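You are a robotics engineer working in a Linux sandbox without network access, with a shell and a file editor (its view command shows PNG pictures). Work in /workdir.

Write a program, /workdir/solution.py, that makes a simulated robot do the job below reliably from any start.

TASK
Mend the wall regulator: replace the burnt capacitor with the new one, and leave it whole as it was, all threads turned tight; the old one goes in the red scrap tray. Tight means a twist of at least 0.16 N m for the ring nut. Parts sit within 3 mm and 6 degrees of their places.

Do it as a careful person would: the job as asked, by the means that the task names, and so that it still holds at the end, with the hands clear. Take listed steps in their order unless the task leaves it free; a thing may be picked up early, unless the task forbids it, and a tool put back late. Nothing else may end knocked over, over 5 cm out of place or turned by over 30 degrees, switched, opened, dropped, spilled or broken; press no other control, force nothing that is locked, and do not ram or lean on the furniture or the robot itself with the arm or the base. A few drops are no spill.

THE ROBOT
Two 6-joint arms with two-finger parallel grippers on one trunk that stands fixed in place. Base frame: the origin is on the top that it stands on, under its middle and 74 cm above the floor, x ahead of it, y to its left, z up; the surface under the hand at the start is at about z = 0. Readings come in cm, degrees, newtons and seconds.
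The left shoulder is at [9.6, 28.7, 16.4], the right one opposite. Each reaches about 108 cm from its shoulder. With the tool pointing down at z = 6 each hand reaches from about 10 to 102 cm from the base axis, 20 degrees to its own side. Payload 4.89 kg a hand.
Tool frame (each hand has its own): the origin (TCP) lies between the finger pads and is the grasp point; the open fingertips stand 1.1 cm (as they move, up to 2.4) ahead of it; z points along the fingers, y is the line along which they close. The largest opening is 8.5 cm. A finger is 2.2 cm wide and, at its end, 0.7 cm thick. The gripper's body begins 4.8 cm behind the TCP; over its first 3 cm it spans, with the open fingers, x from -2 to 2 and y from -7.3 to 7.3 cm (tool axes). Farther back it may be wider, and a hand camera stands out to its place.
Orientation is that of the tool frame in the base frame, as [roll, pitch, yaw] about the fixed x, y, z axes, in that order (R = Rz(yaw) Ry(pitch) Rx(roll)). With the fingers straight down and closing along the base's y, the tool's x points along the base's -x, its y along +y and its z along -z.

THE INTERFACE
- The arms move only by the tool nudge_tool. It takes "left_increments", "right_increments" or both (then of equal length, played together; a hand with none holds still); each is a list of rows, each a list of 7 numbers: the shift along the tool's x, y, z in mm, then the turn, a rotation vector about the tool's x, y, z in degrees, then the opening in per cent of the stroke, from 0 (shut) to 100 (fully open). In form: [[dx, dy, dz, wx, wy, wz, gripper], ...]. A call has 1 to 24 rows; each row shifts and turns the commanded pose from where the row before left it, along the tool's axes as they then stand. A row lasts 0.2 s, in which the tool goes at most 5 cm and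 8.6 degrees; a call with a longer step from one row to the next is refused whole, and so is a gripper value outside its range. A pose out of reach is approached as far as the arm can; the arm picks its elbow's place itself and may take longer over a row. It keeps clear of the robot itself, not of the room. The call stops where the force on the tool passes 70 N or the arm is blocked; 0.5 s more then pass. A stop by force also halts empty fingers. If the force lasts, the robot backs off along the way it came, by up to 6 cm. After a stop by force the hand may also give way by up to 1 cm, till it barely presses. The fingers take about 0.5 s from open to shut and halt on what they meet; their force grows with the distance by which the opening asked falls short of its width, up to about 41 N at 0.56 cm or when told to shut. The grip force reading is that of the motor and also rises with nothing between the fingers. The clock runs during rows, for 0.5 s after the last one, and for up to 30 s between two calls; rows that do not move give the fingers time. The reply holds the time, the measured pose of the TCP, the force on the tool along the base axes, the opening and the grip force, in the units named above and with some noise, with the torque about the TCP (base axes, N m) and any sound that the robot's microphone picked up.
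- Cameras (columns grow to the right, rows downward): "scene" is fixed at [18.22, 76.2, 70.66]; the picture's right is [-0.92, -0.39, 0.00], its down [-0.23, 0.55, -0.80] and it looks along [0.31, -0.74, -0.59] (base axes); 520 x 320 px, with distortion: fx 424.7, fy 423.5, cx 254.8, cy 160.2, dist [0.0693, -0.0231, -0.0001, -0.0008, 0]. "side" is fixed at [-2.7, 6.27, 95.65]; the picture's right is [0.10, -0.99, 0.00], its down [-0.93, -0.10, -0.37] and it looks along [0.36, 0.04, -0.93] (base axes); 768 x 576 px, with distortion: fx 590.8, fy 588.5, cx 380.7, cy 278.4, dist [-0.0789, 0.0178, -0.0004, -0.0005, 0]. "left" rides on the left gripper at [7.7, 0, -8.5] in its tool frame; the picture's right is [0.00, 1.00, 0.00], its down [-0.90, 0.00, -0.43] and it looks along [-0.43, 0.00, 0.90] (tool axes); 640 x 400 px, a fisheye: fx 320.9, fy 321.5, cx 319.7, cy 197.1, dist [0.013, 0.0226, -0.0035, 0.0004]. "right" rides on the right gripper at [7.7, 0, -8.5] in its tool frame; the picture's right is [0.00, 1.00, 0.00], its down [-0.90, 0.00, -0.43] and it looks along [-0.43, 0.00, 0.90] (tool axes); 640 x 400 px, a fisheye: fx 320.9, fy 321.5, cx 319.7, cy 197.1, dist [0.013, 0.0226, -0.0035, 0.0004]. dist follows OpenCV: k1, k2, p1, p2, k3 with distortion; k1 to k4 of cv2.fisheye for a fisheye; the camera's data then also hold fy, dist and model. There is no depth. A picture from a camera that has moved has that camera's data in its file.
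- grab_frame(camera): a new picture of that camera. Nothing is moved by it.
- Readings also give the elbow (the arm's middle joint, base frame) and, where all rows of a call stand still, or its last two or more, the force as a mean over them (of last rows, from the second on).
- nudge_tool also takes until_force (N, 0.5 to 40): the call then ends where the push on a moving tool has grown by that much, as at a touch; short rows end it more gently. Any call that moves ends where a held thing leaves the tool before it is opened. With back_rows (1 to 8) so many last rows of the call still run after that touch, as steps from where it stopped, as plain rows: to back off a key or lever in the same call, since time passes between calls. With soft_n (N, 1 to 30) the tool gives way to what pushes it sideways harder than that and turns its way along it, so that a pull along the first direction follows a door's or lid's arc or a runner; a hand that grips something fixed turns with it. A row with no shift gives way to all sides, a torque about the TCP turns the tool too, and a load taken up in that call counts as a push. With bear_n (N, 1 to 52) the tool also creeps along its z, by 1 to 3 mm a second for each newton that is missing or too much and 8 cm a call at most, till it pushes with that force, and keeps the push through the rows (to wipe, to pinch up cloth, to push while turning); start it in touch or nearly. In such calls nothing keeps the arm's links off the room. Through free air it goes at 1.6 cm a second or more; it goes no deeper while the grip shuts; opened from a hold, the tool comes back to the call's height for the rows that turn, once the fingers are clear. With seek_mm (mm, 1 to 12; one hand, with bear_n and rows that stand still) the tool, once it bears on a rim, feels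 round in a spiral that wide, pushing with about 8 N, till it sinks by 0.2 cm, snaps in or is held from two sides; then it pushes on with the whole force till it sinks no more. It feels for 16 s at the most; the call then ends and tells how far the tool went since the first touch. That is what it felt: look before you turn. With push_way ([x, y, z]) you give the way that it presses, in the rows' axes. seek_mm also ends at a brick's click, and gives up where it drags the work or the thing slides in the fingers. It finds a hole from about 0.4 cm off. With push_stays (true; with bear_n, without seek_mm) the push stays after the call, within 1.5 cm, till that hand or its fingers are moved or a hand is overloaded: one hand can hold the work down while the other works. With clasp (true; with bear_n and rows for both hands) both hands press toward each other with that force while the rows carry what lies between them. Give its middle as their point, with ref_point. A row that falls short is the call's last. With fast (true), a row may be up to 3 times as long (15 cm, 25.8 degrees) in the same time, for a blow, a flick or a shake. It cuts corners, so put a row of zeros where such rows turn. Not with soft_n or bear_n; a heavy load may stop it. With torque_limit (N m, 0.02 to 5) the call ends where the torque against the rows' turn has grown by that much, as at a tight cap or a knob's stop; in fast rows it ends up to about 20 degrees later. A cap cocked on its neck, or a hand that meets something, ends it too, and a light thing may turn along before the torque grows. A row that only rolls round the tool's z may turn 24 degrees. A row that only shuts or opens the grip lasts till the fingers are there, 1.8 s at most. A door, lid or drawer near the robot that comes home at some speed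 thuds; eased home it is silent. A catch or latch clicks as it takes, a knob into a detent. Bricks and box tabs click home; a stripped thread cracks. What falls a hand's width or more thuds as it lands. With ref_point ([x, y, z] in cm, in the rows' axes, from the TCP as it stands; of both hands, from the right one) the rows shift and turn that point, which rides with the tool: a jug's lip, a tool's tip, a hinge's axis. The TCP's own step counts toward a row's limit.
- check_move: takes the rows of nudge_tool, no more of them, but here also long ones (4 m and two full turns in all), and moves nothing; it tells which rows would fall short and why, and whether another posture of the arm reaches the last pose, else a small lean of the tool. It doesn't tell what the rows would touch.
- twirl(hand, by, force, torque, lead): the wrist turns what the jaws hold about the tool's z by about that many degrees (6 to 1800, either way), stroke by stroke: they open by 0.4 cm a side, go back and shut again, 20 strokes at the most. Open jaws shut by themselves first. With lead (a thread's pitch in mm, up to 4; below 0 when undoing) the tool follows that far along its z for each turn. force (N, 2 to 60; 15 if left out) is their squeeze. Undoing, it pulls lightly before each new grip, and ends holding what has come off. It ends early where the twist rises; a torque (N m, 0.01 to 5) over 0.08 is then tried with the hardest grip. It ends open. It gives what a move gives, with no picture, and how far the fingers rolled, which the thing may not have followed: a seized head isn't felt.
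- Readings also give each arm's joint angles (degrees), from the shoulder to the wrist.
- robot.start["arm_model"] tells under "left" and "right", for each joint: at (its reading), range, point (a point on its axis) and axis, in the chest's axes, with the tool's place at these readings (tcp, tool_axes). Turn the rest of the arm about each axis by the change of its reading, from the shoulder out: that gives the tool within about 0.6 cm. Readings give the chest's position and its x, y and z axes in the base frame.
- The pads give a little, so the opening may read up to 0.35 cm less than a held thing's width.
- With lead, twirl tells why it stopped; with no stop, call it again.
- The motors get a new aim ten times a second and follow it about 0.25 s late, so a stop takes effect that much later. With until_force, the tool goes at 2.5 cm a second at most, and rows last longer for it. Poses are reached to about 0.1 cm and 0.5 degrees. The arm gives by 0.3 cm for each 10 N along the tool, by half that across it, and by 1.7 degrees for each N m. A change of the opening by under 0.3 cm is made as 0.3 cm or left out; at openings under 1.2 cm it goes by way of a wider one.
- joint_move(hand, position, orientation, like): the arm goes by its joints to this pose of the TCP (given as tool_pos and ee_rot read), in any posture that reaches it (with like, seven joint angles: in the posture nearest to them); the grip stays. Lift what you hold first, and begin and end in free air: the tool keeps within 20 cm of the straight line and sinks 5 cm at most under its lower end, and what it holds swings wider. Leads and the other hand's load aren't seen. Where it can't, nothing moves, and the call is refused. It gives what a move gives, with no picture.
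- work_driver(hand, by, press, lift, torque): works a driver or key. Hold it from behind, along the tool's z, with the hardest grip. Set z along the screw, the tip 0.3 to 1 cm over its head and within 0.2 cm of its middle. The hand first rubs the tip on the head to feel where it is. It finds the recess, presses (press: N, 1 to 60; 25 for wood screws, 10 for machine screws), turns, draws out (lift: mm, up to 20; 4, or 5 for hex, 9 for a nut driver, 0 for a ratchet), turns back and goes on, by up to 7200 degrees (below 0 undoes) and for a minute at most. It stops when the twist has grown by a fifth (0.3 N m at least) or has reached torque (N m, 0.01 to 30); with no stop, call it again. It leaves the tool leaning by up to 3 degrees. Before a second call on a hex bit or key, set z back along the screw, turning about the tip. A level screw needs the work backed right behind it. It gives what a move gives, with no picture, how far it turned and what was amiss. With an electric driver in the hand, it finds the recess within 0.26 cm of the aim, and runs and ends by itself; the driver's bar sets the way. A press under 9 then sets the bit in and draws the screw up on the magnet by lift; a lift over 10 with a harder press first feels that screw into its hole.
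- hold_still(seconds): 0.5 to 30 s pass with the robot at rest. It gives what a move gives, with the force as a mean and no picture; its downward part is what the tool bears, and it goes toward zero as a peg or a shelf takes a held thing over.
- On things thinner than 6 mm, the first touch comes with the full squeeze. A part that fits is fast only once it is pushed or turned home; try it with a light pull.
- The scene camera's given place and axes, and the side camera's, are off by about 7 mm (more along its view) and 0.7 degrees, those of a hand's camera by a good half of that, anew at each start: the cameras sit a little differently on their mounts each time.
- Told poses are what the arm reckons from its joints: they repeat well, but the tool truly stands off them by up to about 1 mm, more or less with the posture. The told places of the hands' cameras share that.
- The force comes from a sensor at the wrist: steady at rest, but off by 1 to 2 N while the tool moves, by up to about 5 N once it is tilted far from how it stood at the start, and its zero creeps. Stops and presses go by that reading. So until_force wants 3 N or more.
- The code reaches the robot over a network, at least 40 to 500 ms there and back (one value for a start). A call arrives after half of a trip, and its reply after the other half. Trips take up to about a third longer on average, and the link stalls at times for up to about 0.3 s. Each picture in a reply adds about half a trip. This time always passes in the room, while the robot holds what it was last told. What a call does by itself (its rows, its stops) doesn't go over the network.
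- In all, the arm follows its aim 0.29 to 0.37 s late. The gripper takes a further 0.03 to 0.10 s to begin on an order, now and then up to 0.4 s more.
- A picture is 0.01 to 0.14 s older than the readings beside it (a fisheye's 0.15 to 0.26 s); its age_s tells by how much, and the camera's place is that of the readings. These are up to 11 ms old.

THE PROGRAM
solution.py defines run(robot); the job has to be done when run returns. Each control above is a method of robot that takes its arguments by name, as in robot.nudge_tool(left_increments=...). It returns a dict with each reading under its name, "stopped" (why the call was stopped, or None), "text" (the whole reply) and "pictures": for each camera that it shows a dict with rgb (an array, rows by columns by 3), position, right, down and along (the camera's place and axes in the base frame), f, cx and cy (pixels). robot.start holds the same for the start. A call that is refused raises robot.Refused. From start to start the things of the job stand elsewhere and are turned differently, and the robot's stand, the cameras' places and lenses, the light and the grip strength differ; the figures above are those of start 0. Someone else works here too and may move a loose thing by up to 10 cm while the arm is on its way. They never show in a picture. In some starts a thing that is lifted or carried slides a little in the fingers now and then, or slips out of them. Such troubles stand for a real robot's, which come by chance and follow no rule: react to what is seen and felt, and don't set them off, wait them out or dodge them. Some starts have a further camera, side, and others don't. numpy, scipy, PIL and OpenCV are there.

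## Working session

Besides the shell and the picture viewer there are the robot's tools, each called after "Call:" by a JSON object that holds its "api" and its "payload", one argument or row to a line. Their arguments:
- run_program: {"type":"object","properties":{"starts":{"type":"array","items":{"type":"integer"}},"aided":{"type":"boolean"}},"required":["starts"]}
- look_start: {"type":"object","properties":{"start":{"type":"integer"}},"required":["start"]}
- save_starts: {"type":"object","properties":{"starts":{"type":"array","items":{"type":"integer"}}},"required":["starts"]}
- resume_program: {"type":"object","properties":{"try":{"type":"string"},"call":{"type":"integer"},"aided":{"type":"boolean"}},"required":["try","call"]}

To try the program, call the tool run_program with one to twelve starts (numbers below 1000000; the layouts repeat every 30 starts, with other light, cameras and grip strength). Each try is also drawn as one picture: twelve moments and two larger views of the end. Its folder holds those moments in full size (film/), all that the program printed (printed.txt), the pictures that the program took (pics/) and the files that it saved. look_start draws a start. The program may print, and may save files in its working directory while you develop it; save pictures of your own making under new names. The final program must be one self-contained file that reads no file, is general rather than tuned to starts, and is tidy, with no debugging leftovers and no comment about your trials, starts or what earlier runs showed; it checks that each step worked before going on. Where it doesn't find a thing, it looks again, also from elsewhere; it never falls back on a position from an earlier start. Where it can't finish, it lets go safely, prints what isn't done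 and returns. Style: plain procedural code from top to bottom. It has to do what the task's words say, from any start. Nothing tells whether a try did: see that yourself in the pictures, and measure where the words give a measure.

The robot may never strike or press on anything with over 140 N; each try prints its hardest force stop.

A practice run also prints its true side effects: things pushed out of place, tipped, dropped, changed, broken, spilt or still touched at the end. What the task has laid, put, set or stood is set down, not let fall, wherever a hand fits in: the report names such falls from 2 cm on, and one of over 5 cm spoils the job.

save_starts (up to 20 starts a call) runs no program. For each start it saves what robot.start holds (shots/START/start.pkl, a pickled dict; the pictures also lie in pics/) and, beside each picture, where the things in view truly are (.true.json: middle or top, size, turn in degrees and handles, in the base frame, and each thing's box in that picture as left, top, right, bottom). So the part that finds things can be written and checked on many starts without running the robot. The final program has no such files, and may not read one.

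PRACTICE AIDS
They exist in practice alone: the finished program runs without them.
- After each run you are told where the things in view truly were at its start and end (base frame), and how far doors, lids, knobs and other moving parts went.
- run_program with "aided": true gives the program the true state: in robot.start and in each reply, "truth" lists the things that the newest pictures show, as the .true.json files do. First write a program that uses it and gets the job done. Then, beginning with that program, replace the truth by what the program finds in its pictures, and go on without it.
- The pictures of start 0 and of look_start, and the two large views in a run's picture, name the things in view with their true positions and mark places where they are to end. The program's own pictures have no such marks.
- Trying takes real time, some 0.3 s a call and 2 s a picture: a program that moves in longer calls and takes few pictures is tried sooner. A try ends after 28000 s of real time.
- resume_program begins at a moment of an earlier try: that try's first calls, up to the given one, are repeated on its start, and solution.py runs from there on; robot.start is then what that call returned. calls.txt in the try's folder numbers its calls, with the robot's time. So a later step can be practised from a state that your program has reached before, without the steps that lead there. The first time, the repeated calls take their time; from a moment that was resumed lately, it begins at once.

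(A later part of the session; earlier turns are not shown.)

```bash
cd /workdir && ls && cat src/a_head.py
```

```text
crop.py
dry.py
exp.py
kin.py
kinfit.py
lay.py
lib0.py
m.py
mont.py
mont2.py
pics
runs
shots
solution.py
src
start0
summ.py
v
"""Mend the wall regulator: exchange its burnt capacitor and leave it whole.

Lengths are in cm and angles in degrees, in the robot's base frame.
A thing's place is (x, y, z of its underside, yaw); the regulator's yaw points from its middle
to its shaft. A hand's pose is (x, y, z, yaw, tilt): the hand's camera lies towards the yaw,
the fingers close across it, and the tilt leans the hand's body over to the camera's side.
"""
import cv2
import numpy as np
from scipy import ndimage, optimize
from scipy.spatial.transform import Rotation

UP = np.array([0.0, 0.0, 1.0])
SIDE = {"left": 1, "right": -1}
OTHER = {"left": "right", "right": "left"}
REST = {hand: np.array([46.0, 28.6 * side, 46, 180, 0]) for hand, side in SIDE.items()}
OVERVIEW = {"left": np.array([31.0, 20, 35, 180, -25]), "right": np.array([31.0, -10, 35, 180, -25])}
HOVER = 10.5      # at this height of the TCP the fingers clear everything that lies on the bench
STROKE = 8.53     # the jaws' full opening

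SIZE = {"regulator": (11.1, 5.9, 3.5), "cover": (11.1, 5.9, 3.1), "tray": (11.0, 9.0, 2.5),
        "knob": (3.0, 3.0, 1.6), "nut": (2.6, 2.6, 0.9),
        "new capacitor": (1.6, 3.0, 2.2), "burnt capacitor": (1.6, 3.0, 2.2)}
# Where a part sits in the regulator: how far along it from its middle, and how high.
SEAT = {"knob": (2.2, 4.6), "nut": (2.2, 3.5), "cover": (0.0, 0.4),
        "new capacitor": (-2.2, 0.8), "burnt capacitor": (-2.2, 0.8)}
# How far above a thing's underside the fingertips end when they hold it.
TIP_HEIGHT = {"regulator": 1.5, "cover": 1.5, "knob": 0.3, "nut": 0.25,
              "new capacitor": 1.1, "burnt capacitor": 1.1}
SHAFT_TOP = 5.6
THREAD_LENGTH = 0.9
THREAD_PITCH = 0.15
SWING = 84        # the hand rolls this far to either side in one stroke on the nut
TIGHT = 0.28      # N m on the ring nut

CELL = 0.5        # the bench map's cell
CORNER = np.array([-4.0, -50.0])
GRID = CORNER + CELL * np.stack(np.mgrid[0:140, 0:210], axis=-1)

job = {}          # the robot, its last reading, the bench map, the hands' roles, the regulator's own place
places = {}       # where each loose thing lies
fitted = set()    # the parts that are in the regulator now
jaws = {}         # the opening that each hand was last told
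held = {}         # the thing that each hand carries
mounts = {}       # corrections to the hand cameras' told places


class Mishap(Exception):
    """A step did not work; it can be tried again."""


# ---------------------------------------------------------------- geometry

def wrap(angle, period=360):
    return (angle + period / 2) % period - period / 2


def turned(points, yaw):
    """Points turned about the vertical."""
    cos, sin = np.cos(np.radians(yaw)), np.sin(np.radians(yaw))
    points = np.array(points, float)
    points[..., :2] = points[..., :2] @ np.array([[cos, sin], [-sin, cos]])
    return points


def along(place, distance, height):
    """The place that lies so far along a thing from its middle, at this height."""
    return np.array([*(place[:2] + turned([distance, 0], place[3])), height, place[3]])


def seat_of(part):
    return along(places["regulator"], *SEAT[part])


def at_height(pose, height):
    return np.array([pose[0], pose[1], height, *pose[3:]])


def gap_to(name, points):
    """How far points of the bench are from a thing's footprint."""
    local = turned(np.asarray(points)[..., :2] - places[name][:2], -places[name][3])
    return np.linalg.norm(np.maximum(np.abs(local) - np.array(SIZE[name][:2]) / 2, 0), axis=-1)


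def top_of(name):
    if name == "regulator":
        return SEAT["knob"][1] + SIZE["knob"][2] if "knob" in fitted else SHAFT_TOP
    return places[name][2] + SIZE[name][2]


def cells(points):
    """Index into the bench map for these points."""
    index = np.rint((np.asarray(points)[..., :2] - CORNER) / CELL).astype(int)
    index = np.clip(index, 0, np.array(GRID.shape[:2]) - 1)
    return index[..., 0], index[..., 1]


def room_without(name):
    """Map of the distance to the nearest thing on the bench other than this one."""
    room = ndimage.distance_transform_edt(job["bare"]) * CELL
    for other in places:
        if other != name:
            room = np.minimum(room, gap_to(other, GRID))
    return room


def tool_axes(pose):
    cos, sin = np.cos(np.radians(pose[3:5])), np.sin(np.radians(pose[3:5]))
    return np.array([[cos[0] * cos[1], sin[0], -cos[0] * sin[1]],
                     [sin[0] * cos[1], -cos[0], -sin[0] * sin[1]],
                     [-sin[1], 0, -cos[1]]])


def tip_reach(width):
    """How far the fingertips stand ahead of the TCP at this opening."""
    return np.interp(width, [2.6, 3.0, 5.9, STROKE], [2.4, 2.37, 1.93, 1.1])


def grasp_width(name, turn):
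    return SIZE[name][1 if turn % 180 == 0 else 0]


def grasp_pose(name, place, turn, tilt):
    """The pose that holds a thing at this place, the hand turned against it and tilted so."""
    pose = np.array([0.0, 0.0, 0.0, place[3] + turn, tilt])
    lean = np.radians(abs(tilt))
    pads = max(TIP_HEIGHT[name] + 0.6, 0.2 + 0.6 * np.cos(lean) + 1.1 * np.sin(lean))
    pose[:3] = place[:3] + pads * UP - (tip_reach(grasp_width(name, turn)) - 0.6) * tool_axes(pose)[:, 2]
    return pose


def steadying_pose(place, part):
    """The pose that pinches the regulator from its far end while the other hand works on a part."""
    return np.array([*along(place, 1.2 if part == "knob" else -3.6, 2.7)[:3], place[3] + 180, 38])


# ---------------------------------------------------------------- the arms' shape and their ways

# Balls that cover a hand, in its tool axes: fingers, knuckles, camera, palm and the last link.
HAND_BALLS = np.array([[0, 3.5, 0, 1.8], [0, -3.5, 0, 1.8], [0, 4.5, -6, 2.8], [0, -4.5, -6, 2.8],
                       [7.7, 0, -8.5, 2.5], [0, 0, -8.5, 3.8], [0, 0, -13, 4.0], [0, 0, -18.5, 4.0],
                       [0, 0, -24.2, 4.5]])
MAST_BALLS = np.array([[0, 0, 1, 6.5], [0, 0, 6, 6.5]] + [[0, 0, z, 2.8] for z in range(12, 70, 3)])


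def arm_heading(hand, pose):
    """The direction of the arm's plane, and the distance from its foot to its wrist."""
    reach = (pose[:3] - 24.2 * tool_axes(pose)[:, 2])[:2] - [6, 42 * SIDE[hand]]
    span = np.hypot(*reach)
    return np.degrees(np.arctan2(reach[1], reach[0]) + SIDE[hand] * np.arcsin(min(1, 13.4 / span))), span


def arm_shape(hand, pose):
    """Balls (x, y, z, radius) over the arm from its fingers to its foot, and how far its joints can still go."""
    axes = tool_axes(pose)
    heading, span = arm_heading(hand, pose)
    ahead, across = turned([[1, 0, 0], [0, 1, 0]], heading)
    inward = -SIDE[hand] * across
    balls = np.column_stack([pose[:3] + HAND_BALLS[:, :3] @ axes.T, HAND_BALLS[:, 3]])
    back = np.cross(across, axes[:, 2])
    back /= np.linalg.norm(back)
    wrist = balls[-1, :3] + 10 * back
    forearm = wrist - 12.7 * inward
    hip = np.array([6, 42 * SIDE[hand], 16.4])
    out, rise = (forearm - hip) @ ahead, forearm[2] - hip[2]
    length = np.hypot(out, rise)
    slope = np.arctan2(rise, out) + np.arccos(np.clip((42.5 ** 2 + length ** 2 - 39.2 ** 2) / (85 * length), -1, 1))
    upper = 42.5 * (np.cos(slope) * ahead + np.sin(slope) * UP)
    links = [[*wrist, 4.5]]
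    links += [[*(forearm + share * (hip + upper - forearm)), 4.5] for share in (0, 0.2, 0.4, 0.6, 0.8, 1)]
    links += [[*(hip + 13.8 * inward + share * upper), radius]
              for share, radius in ((1, 6.5), (0.8, 6), (0.6, 6), (0.4, 7), (0.2, 8.5), (0, 9.5))]
    links += [[*hip, 9.5], [*(hip - 12 * UP), 9.5]]
    roll = np.degrees(np.arccos(np.clip(back @ axes[:, 0], -1, 1)))
    return np.vstack([balls, links]), min(span - 24, 79 - length, (168 - roll) / 3)


def gaps(balls, others):
    return np.linalg.norm(balls[:, None, :3] - others[:, :3], axis=2) - balls[:, 3:] - others[:, 3]


def clearance(hand, pose, partner, hands_meet=False):
    """The least room that the arm has to its limits, the robot, the other arm's balls and tall things."""
    balls, slack = arm_shape(hand, pose)
    between = gaps(balls[:-2], partner)
    if hands_meet:
        between[:8, :8] = np.inf
    front = balls[:13]
    layer = np.clip(np.rint(front[:, 2]).astype(int), 0, job["tall"].shape[2] - 1)
    tall = job["tall"][(*cells(front), layer)] - front[:, 3] - 1.2
    return min(slack, between.min(), tall.min(), 62 - front[:, 0].max(),
               gaps(balls[:7], balls[-5:]).min(), gaps(balls[:-3], MAST_BALLS).min())


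def partner_of(hand):
    """The other arm's balls: where it steadies the regulator, else at rest."""
    other = OTHER[hand]
    return arm_shape(other, pose_of(other) if job["steadying"] == other else REST[other])[0]


def unwound(hand, pose):
    """The pose with its yaw counted from the last joint's stop, so that turning never crosses the stop."""
    heading = arm_heading(hand, pose)[0]
    return np.array([*pose[:3], heading + (pose[3] - heading) % 360, pose[4]])


def subdivide(corners, step, turn=8):
    """Poses along straight legs, at most so far and so many degrees apart."""
    poses = []
    for start, end in zip(corners, corners[1:]):
        count = np.ceil(max(np.linalg.norm(end[:3] - start[:3]) / step, np.linalg.norm(end[3:] - start[3:]) / turn))
        poses += [start + (end - start) * share for share in np.arange(1, count + 1) / max(count, 1)]
    return poses


def route(hand, start, goal, floor):
    """Corners of the clearest simple way that keeps the TCP above the floor, and its clearance."""
    partner = arm_shape(OTHER[hand], pose_of(OTHER[hand]))[0]
    start, goal = unwound(hand, start), unwound(hand, goal)
    first, last = at_height(start, max(start[2], floor)), at_height(goal, max(goal[2], floor))
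    top = max(first[2], last[2])
    ways = [[first, last], [at_height(first, top), at_height(last, top)]]
    for height in (min(first[2], last[2]), top, max(top, 35)):
        for x, y in ((first[0], first[1]), (last[0], last[1]), (24, 0), (20, 8), (20, -8), (32, 12), (32, -12)):
            middle = [np.array([x, y, height, *pose[3:]]) for pose in (first, last)]
            ways.append([first, at_height(first, max(first[2], height)), *middle,
                         at_height(last, max(last[2], height)), last])
    enough = min(0.5, clearance(hand, start, partner), clearance(hand, goal, partner)) - 0.4
    best = None, -np.inf
    for way in ways:
        way = [start, *way, goal]
        least = np.inf
        for pose in subdivide(way, 3, 15):
            least = min(least, clearance(hand, pose, partner))
            if least <= best[1]:
                break
        if least >= enough:
            return way, least
        if least > best[1]:
            best = way, least
    return best


# ---------------------------------------------------------------- moving

def reading(hand, name):
    return job["reading"][f"{hand}_{name}"]


def measured(hand):
    axes = Rotation.from_euler("xyz", reading(hand, "ee_rot"), degrees=True).as_matrix()
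    return np.array(reading(hand, "tool_pos"), float), axes


def pose_of(hand):
    tcp, axes = measured(hand)
    angles = np.degrees([np.arctan2(axes[0, 1], -axes[1, 1]), np.arctan2(-axes[2, 0], -axes[2, 2])])
    return unwound(hand, np.array([*tcp, *angles]))


def row(hand, shift=(0, 0, 0), turn=(0, 0, 0)):
    return [float(value) for value in (*np.multiply(shift, 10), *turn, min(100, 100 * jaws[hand] / STROKE))]


def rows_through(hand, poses):
    tcp, axes = measured(hand)
    rows = []
    for pose in poses:
        turn = Rotation.from_matrix(axes.T @ tool_axes(pose)).as_rotvec(degrees=True)
        rows.append(row(hand, axes.T @ (pose[:3] - tcp), turn))
        tcp, axes = pose[:3], tool_axes(pose)
    return rows


def within_reach(hand, corners):
    """Whether the robot itself finds every leg of this way possible."""
    rows = rows_through(hand, subdivide(corners, 100, 90))
    return len(rows) <= 24 and "fall short" not in job["robot"].check_move(**{hand + "_increments": rows})["text"]


def nudge(hand, rows, **options):
    """Play rows. Returns the reply; a lost load or an unforeseen stop is a mishap."""
    reply = job["reading"]
    for first in range(0, len(rows), 24):
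        reply = job["reading"] = job["robot"].nudge_tool(**{hand + "_increments": rows[first:first + 24]}, **options)
        if hand in held and ("left the tool" in reply["text"] or reading(hand, "gripper_width") < 1):
            name = held.pop(hand)
            places[name] = np.array([*pose_of(hand)[:2], 0, pose_of(hand)[3] - job["grasp"][0]])
            raise Mishap(f"the {name} slipped out of the {hand} hand")
        if "out of reach" in reply["text"] or (reply["stopped"] and not options):
            raise Mishap(f"the {hand} hand fell short: {reply['stopped'] or 'out of reach'}")
        if reply["stopped"]:
            break
    return reply


def glide(hand, corners, step=4.5, settle=0, **options):
    poses = subdivide([pose_of(hand)] + [unwound(hand, corner) for corner in corners], step)
    return nudge(hand, rows_through(hand, poses) + [row(hand)] * settle, **options)


def feel_down(hand, goal, gentle=0.0):
    """Go to the goal, its last stretch more slowly; stop and return True at a touch."""
    above = at_height(goal, min(goal[2] + gentle, max(pose_of(hand)[2], goal[2])))
    poses = subdivide([pose_of(hand), unwound(hand, above)], 1.0, 4)
    poses += subdivide([unwound(hand, above), unwound(hand, goal)], 0.2)
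    return bool(nudge(hand, rows_through(hand, poses), until_force=5)["stopped"])


def set_jaws(hand, width):
    jaws[hand] = min(width, STROKE)
    nudge(hand, [row(hand)])
    return reading(hand, "gripper_width")


def rest(hand):
    if np.linalg.norm(pose_of(hand)[:3] - REST[hand][:3]) > 1:
        glide(hand, route(hand, pose_of(hand), REST[hand], HOVER)[0][1:])


def make_way_for(hand):
    if job["steadying"] != OTHER[hand]:
        rest(OTHER[hand])


def travel(hand, goal, settle=0):
    """Move the empty hand over everything to a pose in free air."""
    make_way_for(hand)
    way, room = route(hand, pose_of(hand), goal, HOVER)
    if room < -2:
        raise Mishap(f"there is no clear way for the {hand} hand")
    glide(hand, way[1:], settle=settle)


def close_on(hand, pose, width, what, spare=1.6):
    """Bring the open fingers down round something of this width and shut them on it."""
    jaws[hand] = min(width + spare, STROKE)
    travel(hand, at_height(pose, max(HOVER, pose[2] + 2)))
    if feel_down(hand, pose) and pose_of(hand)[2] > pose[2] + 0.3:
        raise Mishap(f"the fingers met something above the {what}")
    if abs(set_jaws(hand, 0) - width) > 0.35:
        raise Mishap(f"the fingers did not close on the {what}")


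def let_go(hand, spare=1.6):
    """Open the fingers a little and draw them straight up."""
    held.pop(hand, None)
    if jaws[hand] == 0:
        set_jaws(hand, reading(hand, "gripper_width") + spare)
    if job["steadying"] == hand:
        job["steadying"] = None
    if pose_of(hand)[2] < HOVER - 0.5:
        glide(hand, [at_height(pose_of(hand), HOVER)], step=2)


def carry(hand, goal, above=0.8):
    """Carry the held thing to just above the goal, no higher than the things on the way ask for."""
    name = held[hand]
    flat = grasp_pose(name, np.zeros(4), *job["grasp"])[2]
    start = pose_of(hand)
    way = route(hand, at_height(start, flat + 1), at_height(goal, flat + 1), flat + 1)[0]
    poses = np.array([way[0]] + subdivide(way, 1.5))
    radius = max(np.hypot(*SIZE[name][:2]) / 2, grasp_width(name, job["grasp"][0]) / 2 + 1.5)
    floor = np.full(len(poses), flat + 0.8)
    for other in places:
        over = gap_to(other, poses) < radius + 2.5 + abs(goal[4]) / 15
        floor[over] = np.maximum(floor[over], flat + top_of(other) + 0.8)
    poses[:, 2] = np.maximum(poses[:, 2], floor)
    poses[0, 2], poses[-1, 2] = max(poses[0, 2], start[2] + 0.8), max(poses[-1, 2], goal[2] + above)
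    glide(hand, [at_height(start, poses[0, 2])], step=1.5, until_force=12)
    if pose_of(hand)[2] < poses[0, 2] - 0.5:
        raise Mishap(f"the {name} does not come free")
    glide(hand, poses[1:], step=2)


def set_down(hand, place):
    """Carry the held thing to a place, lower it till it stands, and let go."""
    name = held[hand]
    goal = grasp_pose(name, place, *job["grasp"])
    carry(hand, goal)
    if not feel_down(hand, at_height(goal, goal[2] - 0.5), gentle=1.2):
        feel_down(hand, at_height(goal, goal[2] - 1.5), gentle=1.0)
    places[name] = np.array(place, float)
    let_go(hand)
```

```bash
cd /workdir && cat src/b_vision.py src/c_plan.py src/d_steps.py src/h_truth.py src/h_log.py
```

```text
# ---------------------------------------------------------------- seeing

def take_view(hand):
    picture = job["robot"].grab_frame(camera=hand)["pictures"][hand]
    return {"hand": hand, "picture": picture}


def map_tall(blocked):
    heights = np.minimum(2.3 * CELL * ndimage.distance_transform_edt(blocked), 27)
    solid = heights[..., None] > np.arange(48)
    job["tall"] = ndimage.distance_transform_edt(~solid, sampling=(CELL, CELL, 1))


# ---------------------------------------------------------------- looking for things

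def viewpoints(hand, place, yaw, heights):
    """Poses from which the hand's camera shows a place, the handiest first."""
    partner = partner_of(hand)
    for height in heights:
        for turn in (0, 30, -30, 60, -60, 90, -90, 130, -130, 180):
            for back, aside in ((2.5, 0), (6, 0), (3, 5), (3, -5), (-2, 0)):
                pose = np.array([*(place[:2] - turned([back, aside], yaw + turn)), height, yaw + turn, 0])
                if clearance(hand, pose, partner) > 0.3:
                    yield pose


def view_from(hand, poses):
    """A picture from the first of these poses that the hand can get to, or None."""
    make_way_for(hand)
    jaws[hand] = STROKE
    for _, pose in zip(range(12), poses):
        way, room = route(hand, pose_of(hand), pose, HOVER)
        if room > -0.5 and within_reach(hand, way):
            glide(hand, way[1:], settle=2)
            return take_view(hand)
    return None


def look(hand, name, yaw):
    """Find a thing from close by. Where it is not seen, look from other sides and from high above."""
    misses, seen = 0, True
    for _ in range(8):
        if not seen and misses % 3 == 2:
            seen = any(notice(view, name) for view in overview())
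        aim, height = places[name].copy(), HOVER if seen else 20
        view = view_from(hand, viewpoints(hand, aim, yaw + (0, 100, -100)[misses % 3], (height, height + 6, height + 13)))
        seen = view is not None and notice(view, name)
        if seen and height == HOVER and np.linalg.norm(places[name][:2] - aim[:2]) < 3:
            return view
        misses += not seen
    raise Mishap(f"the {name} is not to be seen")


def overview():
    """Pictures of the whole bench, one from each hand that is free."""
    views = [view_from(hand, [OVERVIEW[hand]]) for hand in SIDE if job["steadying"] != hand]
    return [view for view in views if view]


def survey():
    """Raise the hands, find the regulator, the new capacitor and the tray, and map the bench."""
    for hand in sorted(SIDE, key=lambda hand: abs(pose_of(hand)[1])):
        glide(hand, [at_height(pose_of(hand), REST[hand][2]), REST[hand]])
    views = overview()
    wanted = ("regulator", "tray", "new capacitor")
    for x, y in ((24, 5), (36, 5), (26, -16), (30, 22), (None, None)):
        for name in wanted:
            for view in views:
                if name not in places:
                    notice(view, name)
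        missing = [name for name in wanted if name not in places]
        if not missing:
            return map_bench(views)
        if x is not None:
            view = view_from("left" if y > 0 else "right", [np.array([x, y, 31.0, 180, -25])])
            views += [view] if view else []
    raise Mishap("not found on the bench: " + ", ".join(missing))


def calibrate(hand):
    """Correct the told place of a hand's camera from pictures of the regulator from several sides."""
    views = [look(hand, "regulator", places["regulator"][3])]
    for turn, height in ((-100, HOVER), (-45, 17), (45, 14), (100, HOVER)):
        place = places["regulator"]
        views.append(view_from(hand, viewpoints(hand, place, place[3] + turn, (height, height + 5))))
    fit_mount([view for view in views if view])


# ---------------------------------------------------------------- choosing places and grasps

def needs_room(name):
    """Discs (how far along the thing, radius) that a thing and the fingers round it take up."""
    return ((-3, 5.2), (0, 6), (3, 5.2)) if name in ("regulator", "cover") else ((0, 5.5),)


def free_places(name, yaws, near):
    """Places on the bare bench with room for a thing, the nearest first."""
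    room = room_without(name)
    points = GRID[::3, ::3].reshape(-1, 2)
    found = []
    for yaw in yaws:
        spare = np.min([room[cells(points + turned([shift, 0], yaw))] - radius for shift, radius in needs_room(name)], 0)
        found += [[x, y, 0, yaw] for x, y in points[(spare > 0) & (points[:, 0] > 10)]]
    found = np.array(found).reshape(-1, 4)
    cost = np.linalg.norm(found[:, :2] - near[:2], axis=1) + np.abs(wrap(found[:, 3] - near[3])) / 20
    return found[np.argsort(cost)]


def fingers_fit(name, pose, width):
    """Whether the open fingers come down clear of all other things."""
    across = tool_axes(pose)[:, 1] * (width / 2 + 1.2)
    middle = pose[:3] + tool_axes(pose)[:, 2] * tip_reach(width)
    tips = np.array([middle + across, middle - across])
    return all(gap_to(other, tips).min() > 1.2 or gap_to(other, middle) == 0 or top_of(other) < middle[2]
               for other in places if other != name)


def plan_grasp(name, source, targets, hands, tilts=(0,), turns=None):
    """A hand, a grasp (turn, tilt) and the first of the targets to which these can bring a thing."""
    if turns is None:
        turns = range(0, 360, 30 if name in ("knob", "nut") else 180 if name in ("regulator", "cover") else 90)
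    options = []
    for hand in hands:
        partner = partner_of(hand)
        for turn in turns:
            for tilt in tilts:
                pick = grasp_pose(name, source, turn, tilt)
                room = min(clearance(hand, pose, partner, True) for pose in (pick, at_height(pick, HOVER)))
                if room < -1.5 or (name not in fitted and not fingers_fit(name, pick, grasp_width(name, turn))):
                    continue
                best = -np.inf
                for rank, target in enumerate(targets[:150]):
                    put = grasp_pose(name, target, turn, tilt)
                    both = min(room, *(clearance(hand, pose, partner) for pose in (put, at_height(put, HOVER))))
                    if both > best + 0.3 and both > -1.5:
                        best = both
                        swing = sum(abs(unwound(hand, a)[3] - unwound(hand, b)[3])
                                    for a, b in ((pose_of(hand), pick), (pick, put)))
                        cost = -3 * min(both, 1.5) + abs(tilt) / 10 + swing / 120 + rank / 50 + hands.index(hand)
                        options.append((cost, hand, (turn, tilt), target, pick, put))
                    if both >= min(room, 1.5):
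                        break
    for _, hand, grasp, target, pick, put in sorted(options, key=lambda option: option[0])[:12]:
        make_way_for(hand)
        there = route(hand, pose_of(hand), pick, HOVER)[0]
        onward = route(hand, pick, put, max(pick[2], put[2]) + 1)[0]
        if within_reach(hand, there + onward[1:]):
            return hand, grasp, target
    return None


def site_room(place):
    """The least clearance of both arms over the two-handed work on a regulator at this place."""
    holder = "left" if wrap(place[3]) < 0 else "right"
    worker = OTHER[holder]
    nut = along(place, *SEAT["nut"])
    work = [("knob", grasp_pose("knob", along(place, *SEAT["knob"]), 0, 20))]
    work += [("nut", grasp_pose("nut", nut, turn, 0)) for turn in (0, -84, 84)]
    least = np.inf
    for part, pose in work:
        hold = steadying_pose(place, part)
        if part == "nut" and abs(wrap(pose[3] - place[3]) - unwound(worker, pose)[3]
                                 + unwound(worker, work[1][1])[3]) > 1:
            return -np.inf
        for height in (0, 9):
            least = min(least, clearance(holder, at_height(hold, hold[2] + height), arm_shape(worker, pose)[0], True),
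                        clearance(worker, at_height(pose, pose[2] + height), arm_shape(holder, hold)[0], True))
            if least < 0:
                return least
    return least


def is_work_site(place, spare):
    room = room_without("regulator")
    free = min(room[cells(along(place, shift, 0))] - radius for shift, radius in needs_room("regulator"))
    return free > spare - 2 and site_room(place) > spare


def work_sites():
    """Places where both hands can work on the regulator, the nearest first."""
    good, tight = [], []
    for place in free_places("regulator", [*range(-135, -44, 15), *range(45, 136, 15)], places["regulator"]):
        if 16 < place[0] < 46 and abs(place[1]) < 26 and len(good) < 25:
            spare = site_room(place)
            if spare > 0.8:
                (good if spare > 2 else tight).append(place)
    return good + tight


# ---------------------------------------------------------------- handling things

def take(hand, name, place, grasp):
    close_on(hand, grasp_pose(name, place, *grasp), grasp_width(name, grasp[0]), name,
             spare=1.2 if name in fitted and name != "cover" else 2.0)
    lift_off(hand, name, grasp)


def lift_off(hand, name, grasp):
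    held[hand], job["grasp"] = name, grasp
    place = places.pop(name, None)
    if name == "regulator":
        job.setdefault("home", place)
    fitted.discard(name)


def fetch(name, targets, hands, tilts=(0,)):
    """Look at a loose thing and pick it up. Returns the hand and the target, or None if no grasp serves."""
    for _ in range(3):
        plan = plan_grasp(name, places[name], targets(), hands, tilts)
        if not plan:
            return None
        hand, (turn, _), _ = plan
        look(hand, name, places[name][3] + turn)
        plan = plan_grasp(name, places[name], targets(), [hand], tilts)
        if plan:
            take(hand, name, places[name], plan[1])
            return hand, plan[2]
    return None


def bring(name, targets):
    """Bring a loose thing to the first of the targets that a hand can serve."""
    fetched = fetch(name, targets, [job["worker"], OTHER[job["worker"]]], (0, 20, -20, 35, -35))
    if not fetched:
        raise Mishap(f"no hand can move the {name}")
    set_down(*fetched)


def parking(name, yaw):
    """Free places near the regulator where the working hand can take a part up again from above."""
    hand, site = job["worker"], places["regulator"]
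    partner = arm_shape(OTHER[hand], steadying_pose(site, "nut"))[0]
    found = []
    for place in free_places(name, [yaw], along(site, 5, 0)):
        poses = [grasp_pose(name, np.array([*place[:3], site[3]]), turn, 0) for turn in (0, 45, -45)]
        if all(clearance(hand, at_height(pose, height), partner) > 1 for pose in poses for height in (pose[2], HOVER)):
            found.append(place)
            if len(found) == 20:
                break
    return found


def park(hand):
    """Set the held part down beside the regulator."""
    name, partner = held[hand], partner_of(hand)
    spots = [place for turn in (0, 45, -45, 90, -90)
             for place in parking(name, pose_of(hand)[3] - job["grasp"][0] + turn)[:8]]
    for place in spots:
        goal = grasp_pose(name, place, *job["grasp"])
        if min(clearance(hand, goal, partner), clearance(hand, at_height(goal, HOVER), partner)) > 0.5:
            return set_down(hand, place)
    raise Mishap(f"there is no room to put the {name} down")


def steady(part):
    """Pinch the regulator with the other hand for work on a part."""
    hand = OTHER[job["worker"]]
    pose = steadying_pose(places["regulator"], part)
    if job["steadying"] == hand:
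        set_jaws(hand, SIZE["regulator"][1] + 1.4)
        if feel_down(hand, pose) or abs(set_jaws(hand, 0) - SIZE["regulator"][1]) > 0.35:
            raise Mishap("the regulator could not be held")
    else:
        close_on(hand, pose, SIZE["regulator"][1], "regulator")
        job["steadying"] = hand


def look_at_regulator():
    look(job["worker"], "regulator", places["regulator"][3])


def insert(hand, target):
    """Lower the held part onto its seat; where it stops short, feel for the way in."""
    name = held[hand]
    goal = grasp_pose(name, target, *job["grasp"])
    carry(hand, goal)
    feel_down(hand, at_height(goal, goal[2] - 0.4), gentle=2.2)
    for _ in range(2):
        if pose_of(hand)[2] > goal[2] + 0.25:
            nudge(hand, [row(hand)] * 3, bear_n=8, seek_mm=4)
    if abs(pose_of(hand)[2] - goal[2]) > 0.25:
        raise Mishap(f"the {name} stops {pose_of(hand)[2] - goal[2]:.1f} cm above its seat")


def press(hand, top, force):
    """Press on a top face with the shut fingertips. Returns the face's height and what was heard."""
    goal = np.array([*top[:2], top[2] + tip_reach(0), pose_of(hand)[3], 0])
    set_jaws(hand, 0)
    travel(hand, at_height(goal, max(HOVER, goal[2] + 1.5)))
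    if not feel_down(hand, at_height(goal, goal[2] - 0.6), gentle=1.5):
        raise Mishap("there is nothing to press on")
    heard = nudge(hand, [row(hand)] * 8, bear_n=force)["text"]
    height = pose_of(hand)[2] - tip_reach(0)
    glide(hand, [at_height(goal, max(HOVER, goal[2] + 2))], step=2)
    jaws[hand] = 4.6
    return height, heard


def fetch_part(name, above):
    """Pick a loose part up with the working hand, so that it can go to its seat. Returns that place."""
    def target():
        return [seat_of(name) + [0, 0, above, 0]]

    fetched = fetch(name, target, [job["worker"]])
    if not fetched:
        bring(name, lambda: parking(name, places["regulator"][3]))
        look_at_regulator()
        fetched = fetch(name, target, [job["worker"]])
    if not fetched:
        raise Mishap(f"the {name} is out of the working hand's reach")
    return fetched[1]


def wind(hand, degrees, step=24, **options):
    """Turn the held nut clockwise, following its thread."""
    count = int(np.ceil(abs(degrees) / step))
    rows = [row(hand, (0, 0, THREAD_PITCH * degrees / 360 / count), (0, 0, degrees / count))] * count
    return nudge(hand, rows, **options)


def regrip_nut(hand, turn):
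    """Open the fingers, roll the hand back to this turn against the regulator and grip the nut again."""
    degrees = wrap(pose_of(hand)[3] - places["regulator"][3]) - turn
    lowest = grasp_pose("nut", seat_of("nut"), 0, 0)[2] + (0.07 if turn > 0 else 0)
    rise = max(0, lowest - pose_of(hand)[2])
    count = max(1, int(np.ceil(abs(degrees) / 24)))
    jaws[hand] = SIZE["nut"][0] + 1
    rows = [row(hand)] + [row(hand, turn=(0, 0, degrees / count))] * count + [row(hand, (0, 0, -rise))]
    jaws[hand] = 0
    nudge(hand, rows + [row(hand)])
    if abs(reading(hand, "gripper_width") - SIZE["nut"][0]) > 0.3:
        raise Mishap("the fingers lost the nut")


def seat(hand, name):
    """Note that a part sits in the regulator, and draw the hand off it."""
    fitted.add(name)
    let_go(hand, spare=1.0)


def check_seated(name, spot, force):
    """Press a part home and make sure by touch that its top is at the right height."""
    top = SEAT[name][1] + SIZE[name][2]
    height, heard = press(job["worker"], along(places["regulator"], spot, top), force)
    if abs(height - top) > 0.3:
        fitted.discard(name)
        places[name] = seat_of(name) + [0, 0, height - top, 0]
        raise Mishap(f"the {name} is {height - top:.1f} cm off its height")
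    return heard


def settle_regulator():
    """Have the regulator where both hands can work on it, seen from close by the working hand."""
    for attempt in range(3):
        if is_work_site(places["regulator"], 0 if attempt or mounts else 1.5):
            job["worker"] = "right" if wrap(places["regulator"][3]) < 0 else "left"
            if job["worker"] in mounts:
                look_at_regulator()
            else:
                calibrate(job["worker"])
            if is_work_site(places["regulator"], -0.3):
                return
        bring("regulator", work_sites)
    raise Mishap("there is no place where both hands can work")


# ---------------------------------------------------------------- the steps of the job

def pull_knob():
    if "knob" in fitted:
        settle_regulator()
        steady("knob")
        hand = job["worker"]
        take(hand, "knob", along(places["regulator"], SEAT["knob"][0] + 0.15, SEAT["knob"][1]), (0, 20))
        if glide(hand, [at_height(pose_of(hand), pose_of(hand)[2] + 3)], step=0.2, until_force=40)["stopped"]:
            raise Mishap("the knob does not come off")
        park(hand)


def undo_nut():
    if "nut" in fitted:
        if job["steadying"] is None:
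            settle_regulator()
        steady("nut")
        look_at_regulator()
        hand = job["worker"]
        close_on(hand, grasp_pose("nut", seat_of("nut"), -SWING, 0), SIZE["nut"][0], "nut", spare=1.2)
        for _ in range(22):
            wind(hand, -2 * SWING)
            job["nut raised"] += THREAD_PITCH * 2 * SWING / 360
            pose = pose_of(hand)
            if job["nut raised"] > THREAD_LENGTH:
                if not glide(hand, [at_height(pose, pose[2] + 1.5)], step=0.15, until_force=5)["stopped"]:
                    lift_off(hand, "nut", (SWING, 0))
                    park(hand)
                    break
                glide(hand, [pose], step=0.2)
            regrip_nut(hand, -SWING)
        else:
            raise Mishap("the nut does not come off")
    let_go(OTHER[job["worker"]])


def lift_cover():
    if "cover" in fitted:
        look_at_regulator()
        take(job["worker"], "cover", seat_of("cover"), (0, 0))
        park(job["worker"])


def tray_spots():
    tray = places["tray"]
    return [np.array([*along(tray, shift, 0.4)[:3], tray[3] + turn]) for shift in (0, 1.2, -1.2) for turn in (0, 90, 180, 270)]


def in_tray(name):
    offset = turned(places[name][:2] - places["tray"][:2], -places["tray"][3])
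    return places[name][2] < 1 and np.all(np.abs(offset) < np.array(SIZE["tray"][:2]) / 2 - 0.8)


def scrap_burnt_capacitor():
    name, hands = "burnt capacitor", [job["worker"], OTHER[job["worker"]]]
    plan = plan_grasp(name, seat_of(name) if name in fitted else places[name], tray_spots(), hands, turns=(0, 180))
    hand = plan[0] if plan else job["worker"]
    look(hand, "tray", pose_of(hand)[3])
    if name in fitted:
        look_at_regulator()
        plan = plan_grasp(name, seat_of(name), tray_spots(), hands, turns=(0, 180))
        hand = plan[0] if plan else job["worker"]
        take(hand, name, seat_of(name), plan[1] if plan else (0, 0))
        if plan:
            set_down(hand, plan[2])
        else:
            park(hand)
    if not in_tray(name):
        bring(name, tray_spots)
    look(hand, name, pose_of(hand)[3])
    if not in_tray(name):
        raise Mishap("the burnt capacitor is not in the tray")


def seat_new_capacitor():
    name = "new capacitor"
    look_at_regulator()
    if name not in fitted:
        insert(job["worker"], fetch_part(name, 0))
        seat(job["worker"], name)
    check_seated(name, SEAT[name][0], 20)


def put_cover_on():
    look_at_regulator()
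    if "cover" not in fitted:
        insert(job["worker"], fetch_part("cover", 0))
        seat(job["worker"], "cover")
    check_seated("cover", -1, 15)


def tighten_nut():
    settle_regulator()
    steady("nut")
    look_at_regulator()
    hand = job["worker"]
    if "nut" in fitted:
        close_on(hand, grasp_pose("nut", seat_of("nut") + [0, 0, 0.1, 0], SWING, 0), SIZE["nut"][0], "nut", spare=1.2)
    else:
        target = fetch_part("nut", THREAD_LENGTH)
        job["grasp"] = SWING, 0
        insert(hand, target)
        fitted.add(held.pop(hand))
        job["nut raised"] = THREAD_LENGTH
    for _ in range(18):
        unloaded = reading(hand, "wrist_torque")[2]
        if wind(hand, 2 * SWING, 24 if job["nut raised"] > 0.1 else 7, torque_limit=0.1)["stopped"]:
            break
        job["nut raised"] -= THREAD_PITCH * 2 * SWING / 360
        regrip_nut(hand, SWING)
    else:
        raise Mishap("the nut does not come up tight")
    if job["nut raised"] > 0.2:
        raise Mishap("the nut binds before it is down")
    for _ in range(14):
        nudge(hand, [row(hand, turn=(0, 0, 2))] + [row(hand)] * 2)
        twist = reading(hand, "wrist_torque")[2] - unloaded
        if twist > TIGHT:
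            break
    let_go(hand, spare=1.0)
    if twist < 0.7 * TIGHT:
        raise Mishap(f"the nut takes a twist of only {twist:.2f} N m")
    let_go(OTHER[hand])


def push_knob_on():
    hand = job["worker"]
    look_at_regulator()
    if "knob" not in fitted:
        insert(hand, fetch_part("knob", 0.12))
        seat(hand, "knob")
    for _ in range(4):
        askew = wrap(pointer_yaw(look(hand, "regulator", places["regulator"][3]), seat_of("knob")) - places["regulator"][3])
        if abs(askew) < 2.5:
            break
        pose = grasp_pose("knob", seat_of("knob") + [0, 0, 0.3, 0], np.clip(askew / 2, -60, 60), 0)
        close_on(hand, pose, SIZE["knob"][0], "knob", spare=1.2)
        glide(hand, [pose_of(hand) - [0, 0, 0, np.clip(askew, -120, 120), 0]])
        let_go(hand, spare=1.0)
    else:
        raise Mishap("the knob's pointer does not stay at OFF")
    if "heard" not in check_seated("knob", SEAT["knob"][0], 52):
        raise Mishap("the knob did not snap home")


def put_regulator_back():
    home = job.get("home")
    if home is not None:
        bring("regulator", lambda: [home])


def recover(part):
    """After a mishap: put down what is held, free the hands and find the step's part again."""
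    for hand in (job["worker"], OTHER[job["worker"]]):
        if held.get(hand) == "regulator":
            set_down(hand, free_places("regulator", [pose_of(hand)[3] - job["grasp"][0]], pose_of(hand))[0])
        elif hand in held:
            park(hand)
        let_go(hand)


def run(robot):
    job.update(robot=robot, reading=robot.start, steadying=None, worker="right")
    job.update({"nut raised": 0.0, "bare": np.ones(GRID.shape[:2], bool), "tall": np.full((*GRID.shape[:2], 1), 99.0)})
    jaws.update(left=STROKE, right=STROKE)
    fitted.update(("knob", "nut", "cover", "burnt capacitor"))
    steps = [("find the things", survey, None),
             ("pull the knob off", pull_knob, "knob"),
             ("undo the ring nut", undo_nut, "nut"),
             ("lift the cover off", lift_cover, "cover"),
             ("put the burnt capacitor in the tray", scrap_burnt_capacitor, "burnt capacitor"),
             ("seat the new capacitor", seat_new_capacitor, "new capacitor"),
             ("put the cover on", put_cover_on, "cover"),
             ("tighten the ring nut", tighten_nut, "nut"),
             ("push the knob on", push_knob_on, "knob"),
             ("put the regulator back", put_regulator_back, "regulator")]
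    for number, (title, step, part) in enumerate(steps):
        for attempt in range(4):
            try:
                if attempt:
                    recover(part)
                step()
                print("done:", title)
                break
            except (Mishap, robot.Refused) as trouble:
                print(f"{title}: {trouble}")
        else:
            print("not done:", "; ".join(title for title, _, _ in steps[number:]))
            break
    for hand in SIDE:
        let_go(hand)
    for hand in SIDE:
        rest(hand)

# ================================================================ harness: truth in place of vision
import pickle, time
NAMES={"regulator":"regulator base","cover":"regulator cover","tray":"red scrap tray","knob":"speed knob","nut":"ring nut","new capacitor":"new capacitor","burnt capacitor":"burnt capacitor"}
H={'n':0,'T':{},'t0':time.time()}
def take_view(hand):
    r=job["robot"].grab_frame(camera=hand)
    T={t['name']:t for t in r.get('truth') or []}; H['T'].update(T)
    H['n']+=1
    return {"hand":hand,"picture":r["pictures"][hand],"truth":T,'n':H['n']}
def keep(view,name):
    p=dict(view['picture']); p['rgb']=cv2.imencode('.png',p['rgb'])[1]
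    pickle.dump(dict(hand=view['hand'],picture=p,truth=view['truth'],name=name,fitted=set(fitted),places=dict(places),steadying=job['steadying']),open(f"view{view['n']:03d}.pkl",'wb'))
def tplace(t):
    if 'top' in t: return np.array([*t['top'][:2],0,t['yaw']],float)
    return np.array([*t['centre'][:2],t['foot_top_z'][0],t['yaw']],float)
def notice(view,name):
    keep(view,name)
    t=view['truth'].get(NAMES[name])
    if t is None: return False
    places[name]=tplace(t); print('   seen',view['n'],name,places[name],t.get('tilt')); return True
def fit_mount(views):
    for v in views: keep(v,'calib')
    mounts[views[0]['hand']]=np.zeros(6)
def pointer_yaw(view,place):
    return view['truth']['speed knob']['yaw']
def map_bench(views):
    for v in views: keep(v,'survey')
    t=H['T']['regulator leaflet']
    loc=turned(GRID-t['centre'][:2],-t['yaw'])
    blocked=(np.abs(loc)<np.array(t['size'][:2])/2).all(-1)
    job['bare']=~blocked&(GRID[...,0]>0)&(GRID[...,1]>-48)&(GRID[...,1]<52)
    map_tall(blocked)

# ================================================================ harness: log
import time as _time
_nudge=nudge
_T0=_time.time()
def nudge(hand,rows,**o):
    try:
        return _nudge(hand,rows,**o)
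    finally:
        r=job['reading']; import sys
        who=[]; f=sys._getframe(1)
        while f and len(who)<3: who.append(f.f_code.co_name); f=f.f_back
        extra=[l[:170] for l in r['text'].split('\n') if not l.startswith(('left_','right_','chest','time_s','left joints allow','right joints allow','stopped in row','stops so far'))]
        print(f"      t{r['time_s']:.0f} {hand[0]} {'<'.join(who)} n{len(rows)}",np.round(pose_of(hand),2).tolist(),'F',reading(hand,'force'),'Tz',reading(hand,'wrist_torque')[2],'w',reading(hand,'gripper_width'),reading(hand,'grip_force'),'STOP '+r['stopped'][:90] if r['stopped'] else '',extra or '')
_run=run
def run(robot):
    try: _run(robot)
    finally: print('real seconds',round(_time.time()-_T0),'cpu',round(_time.process_time()))
```

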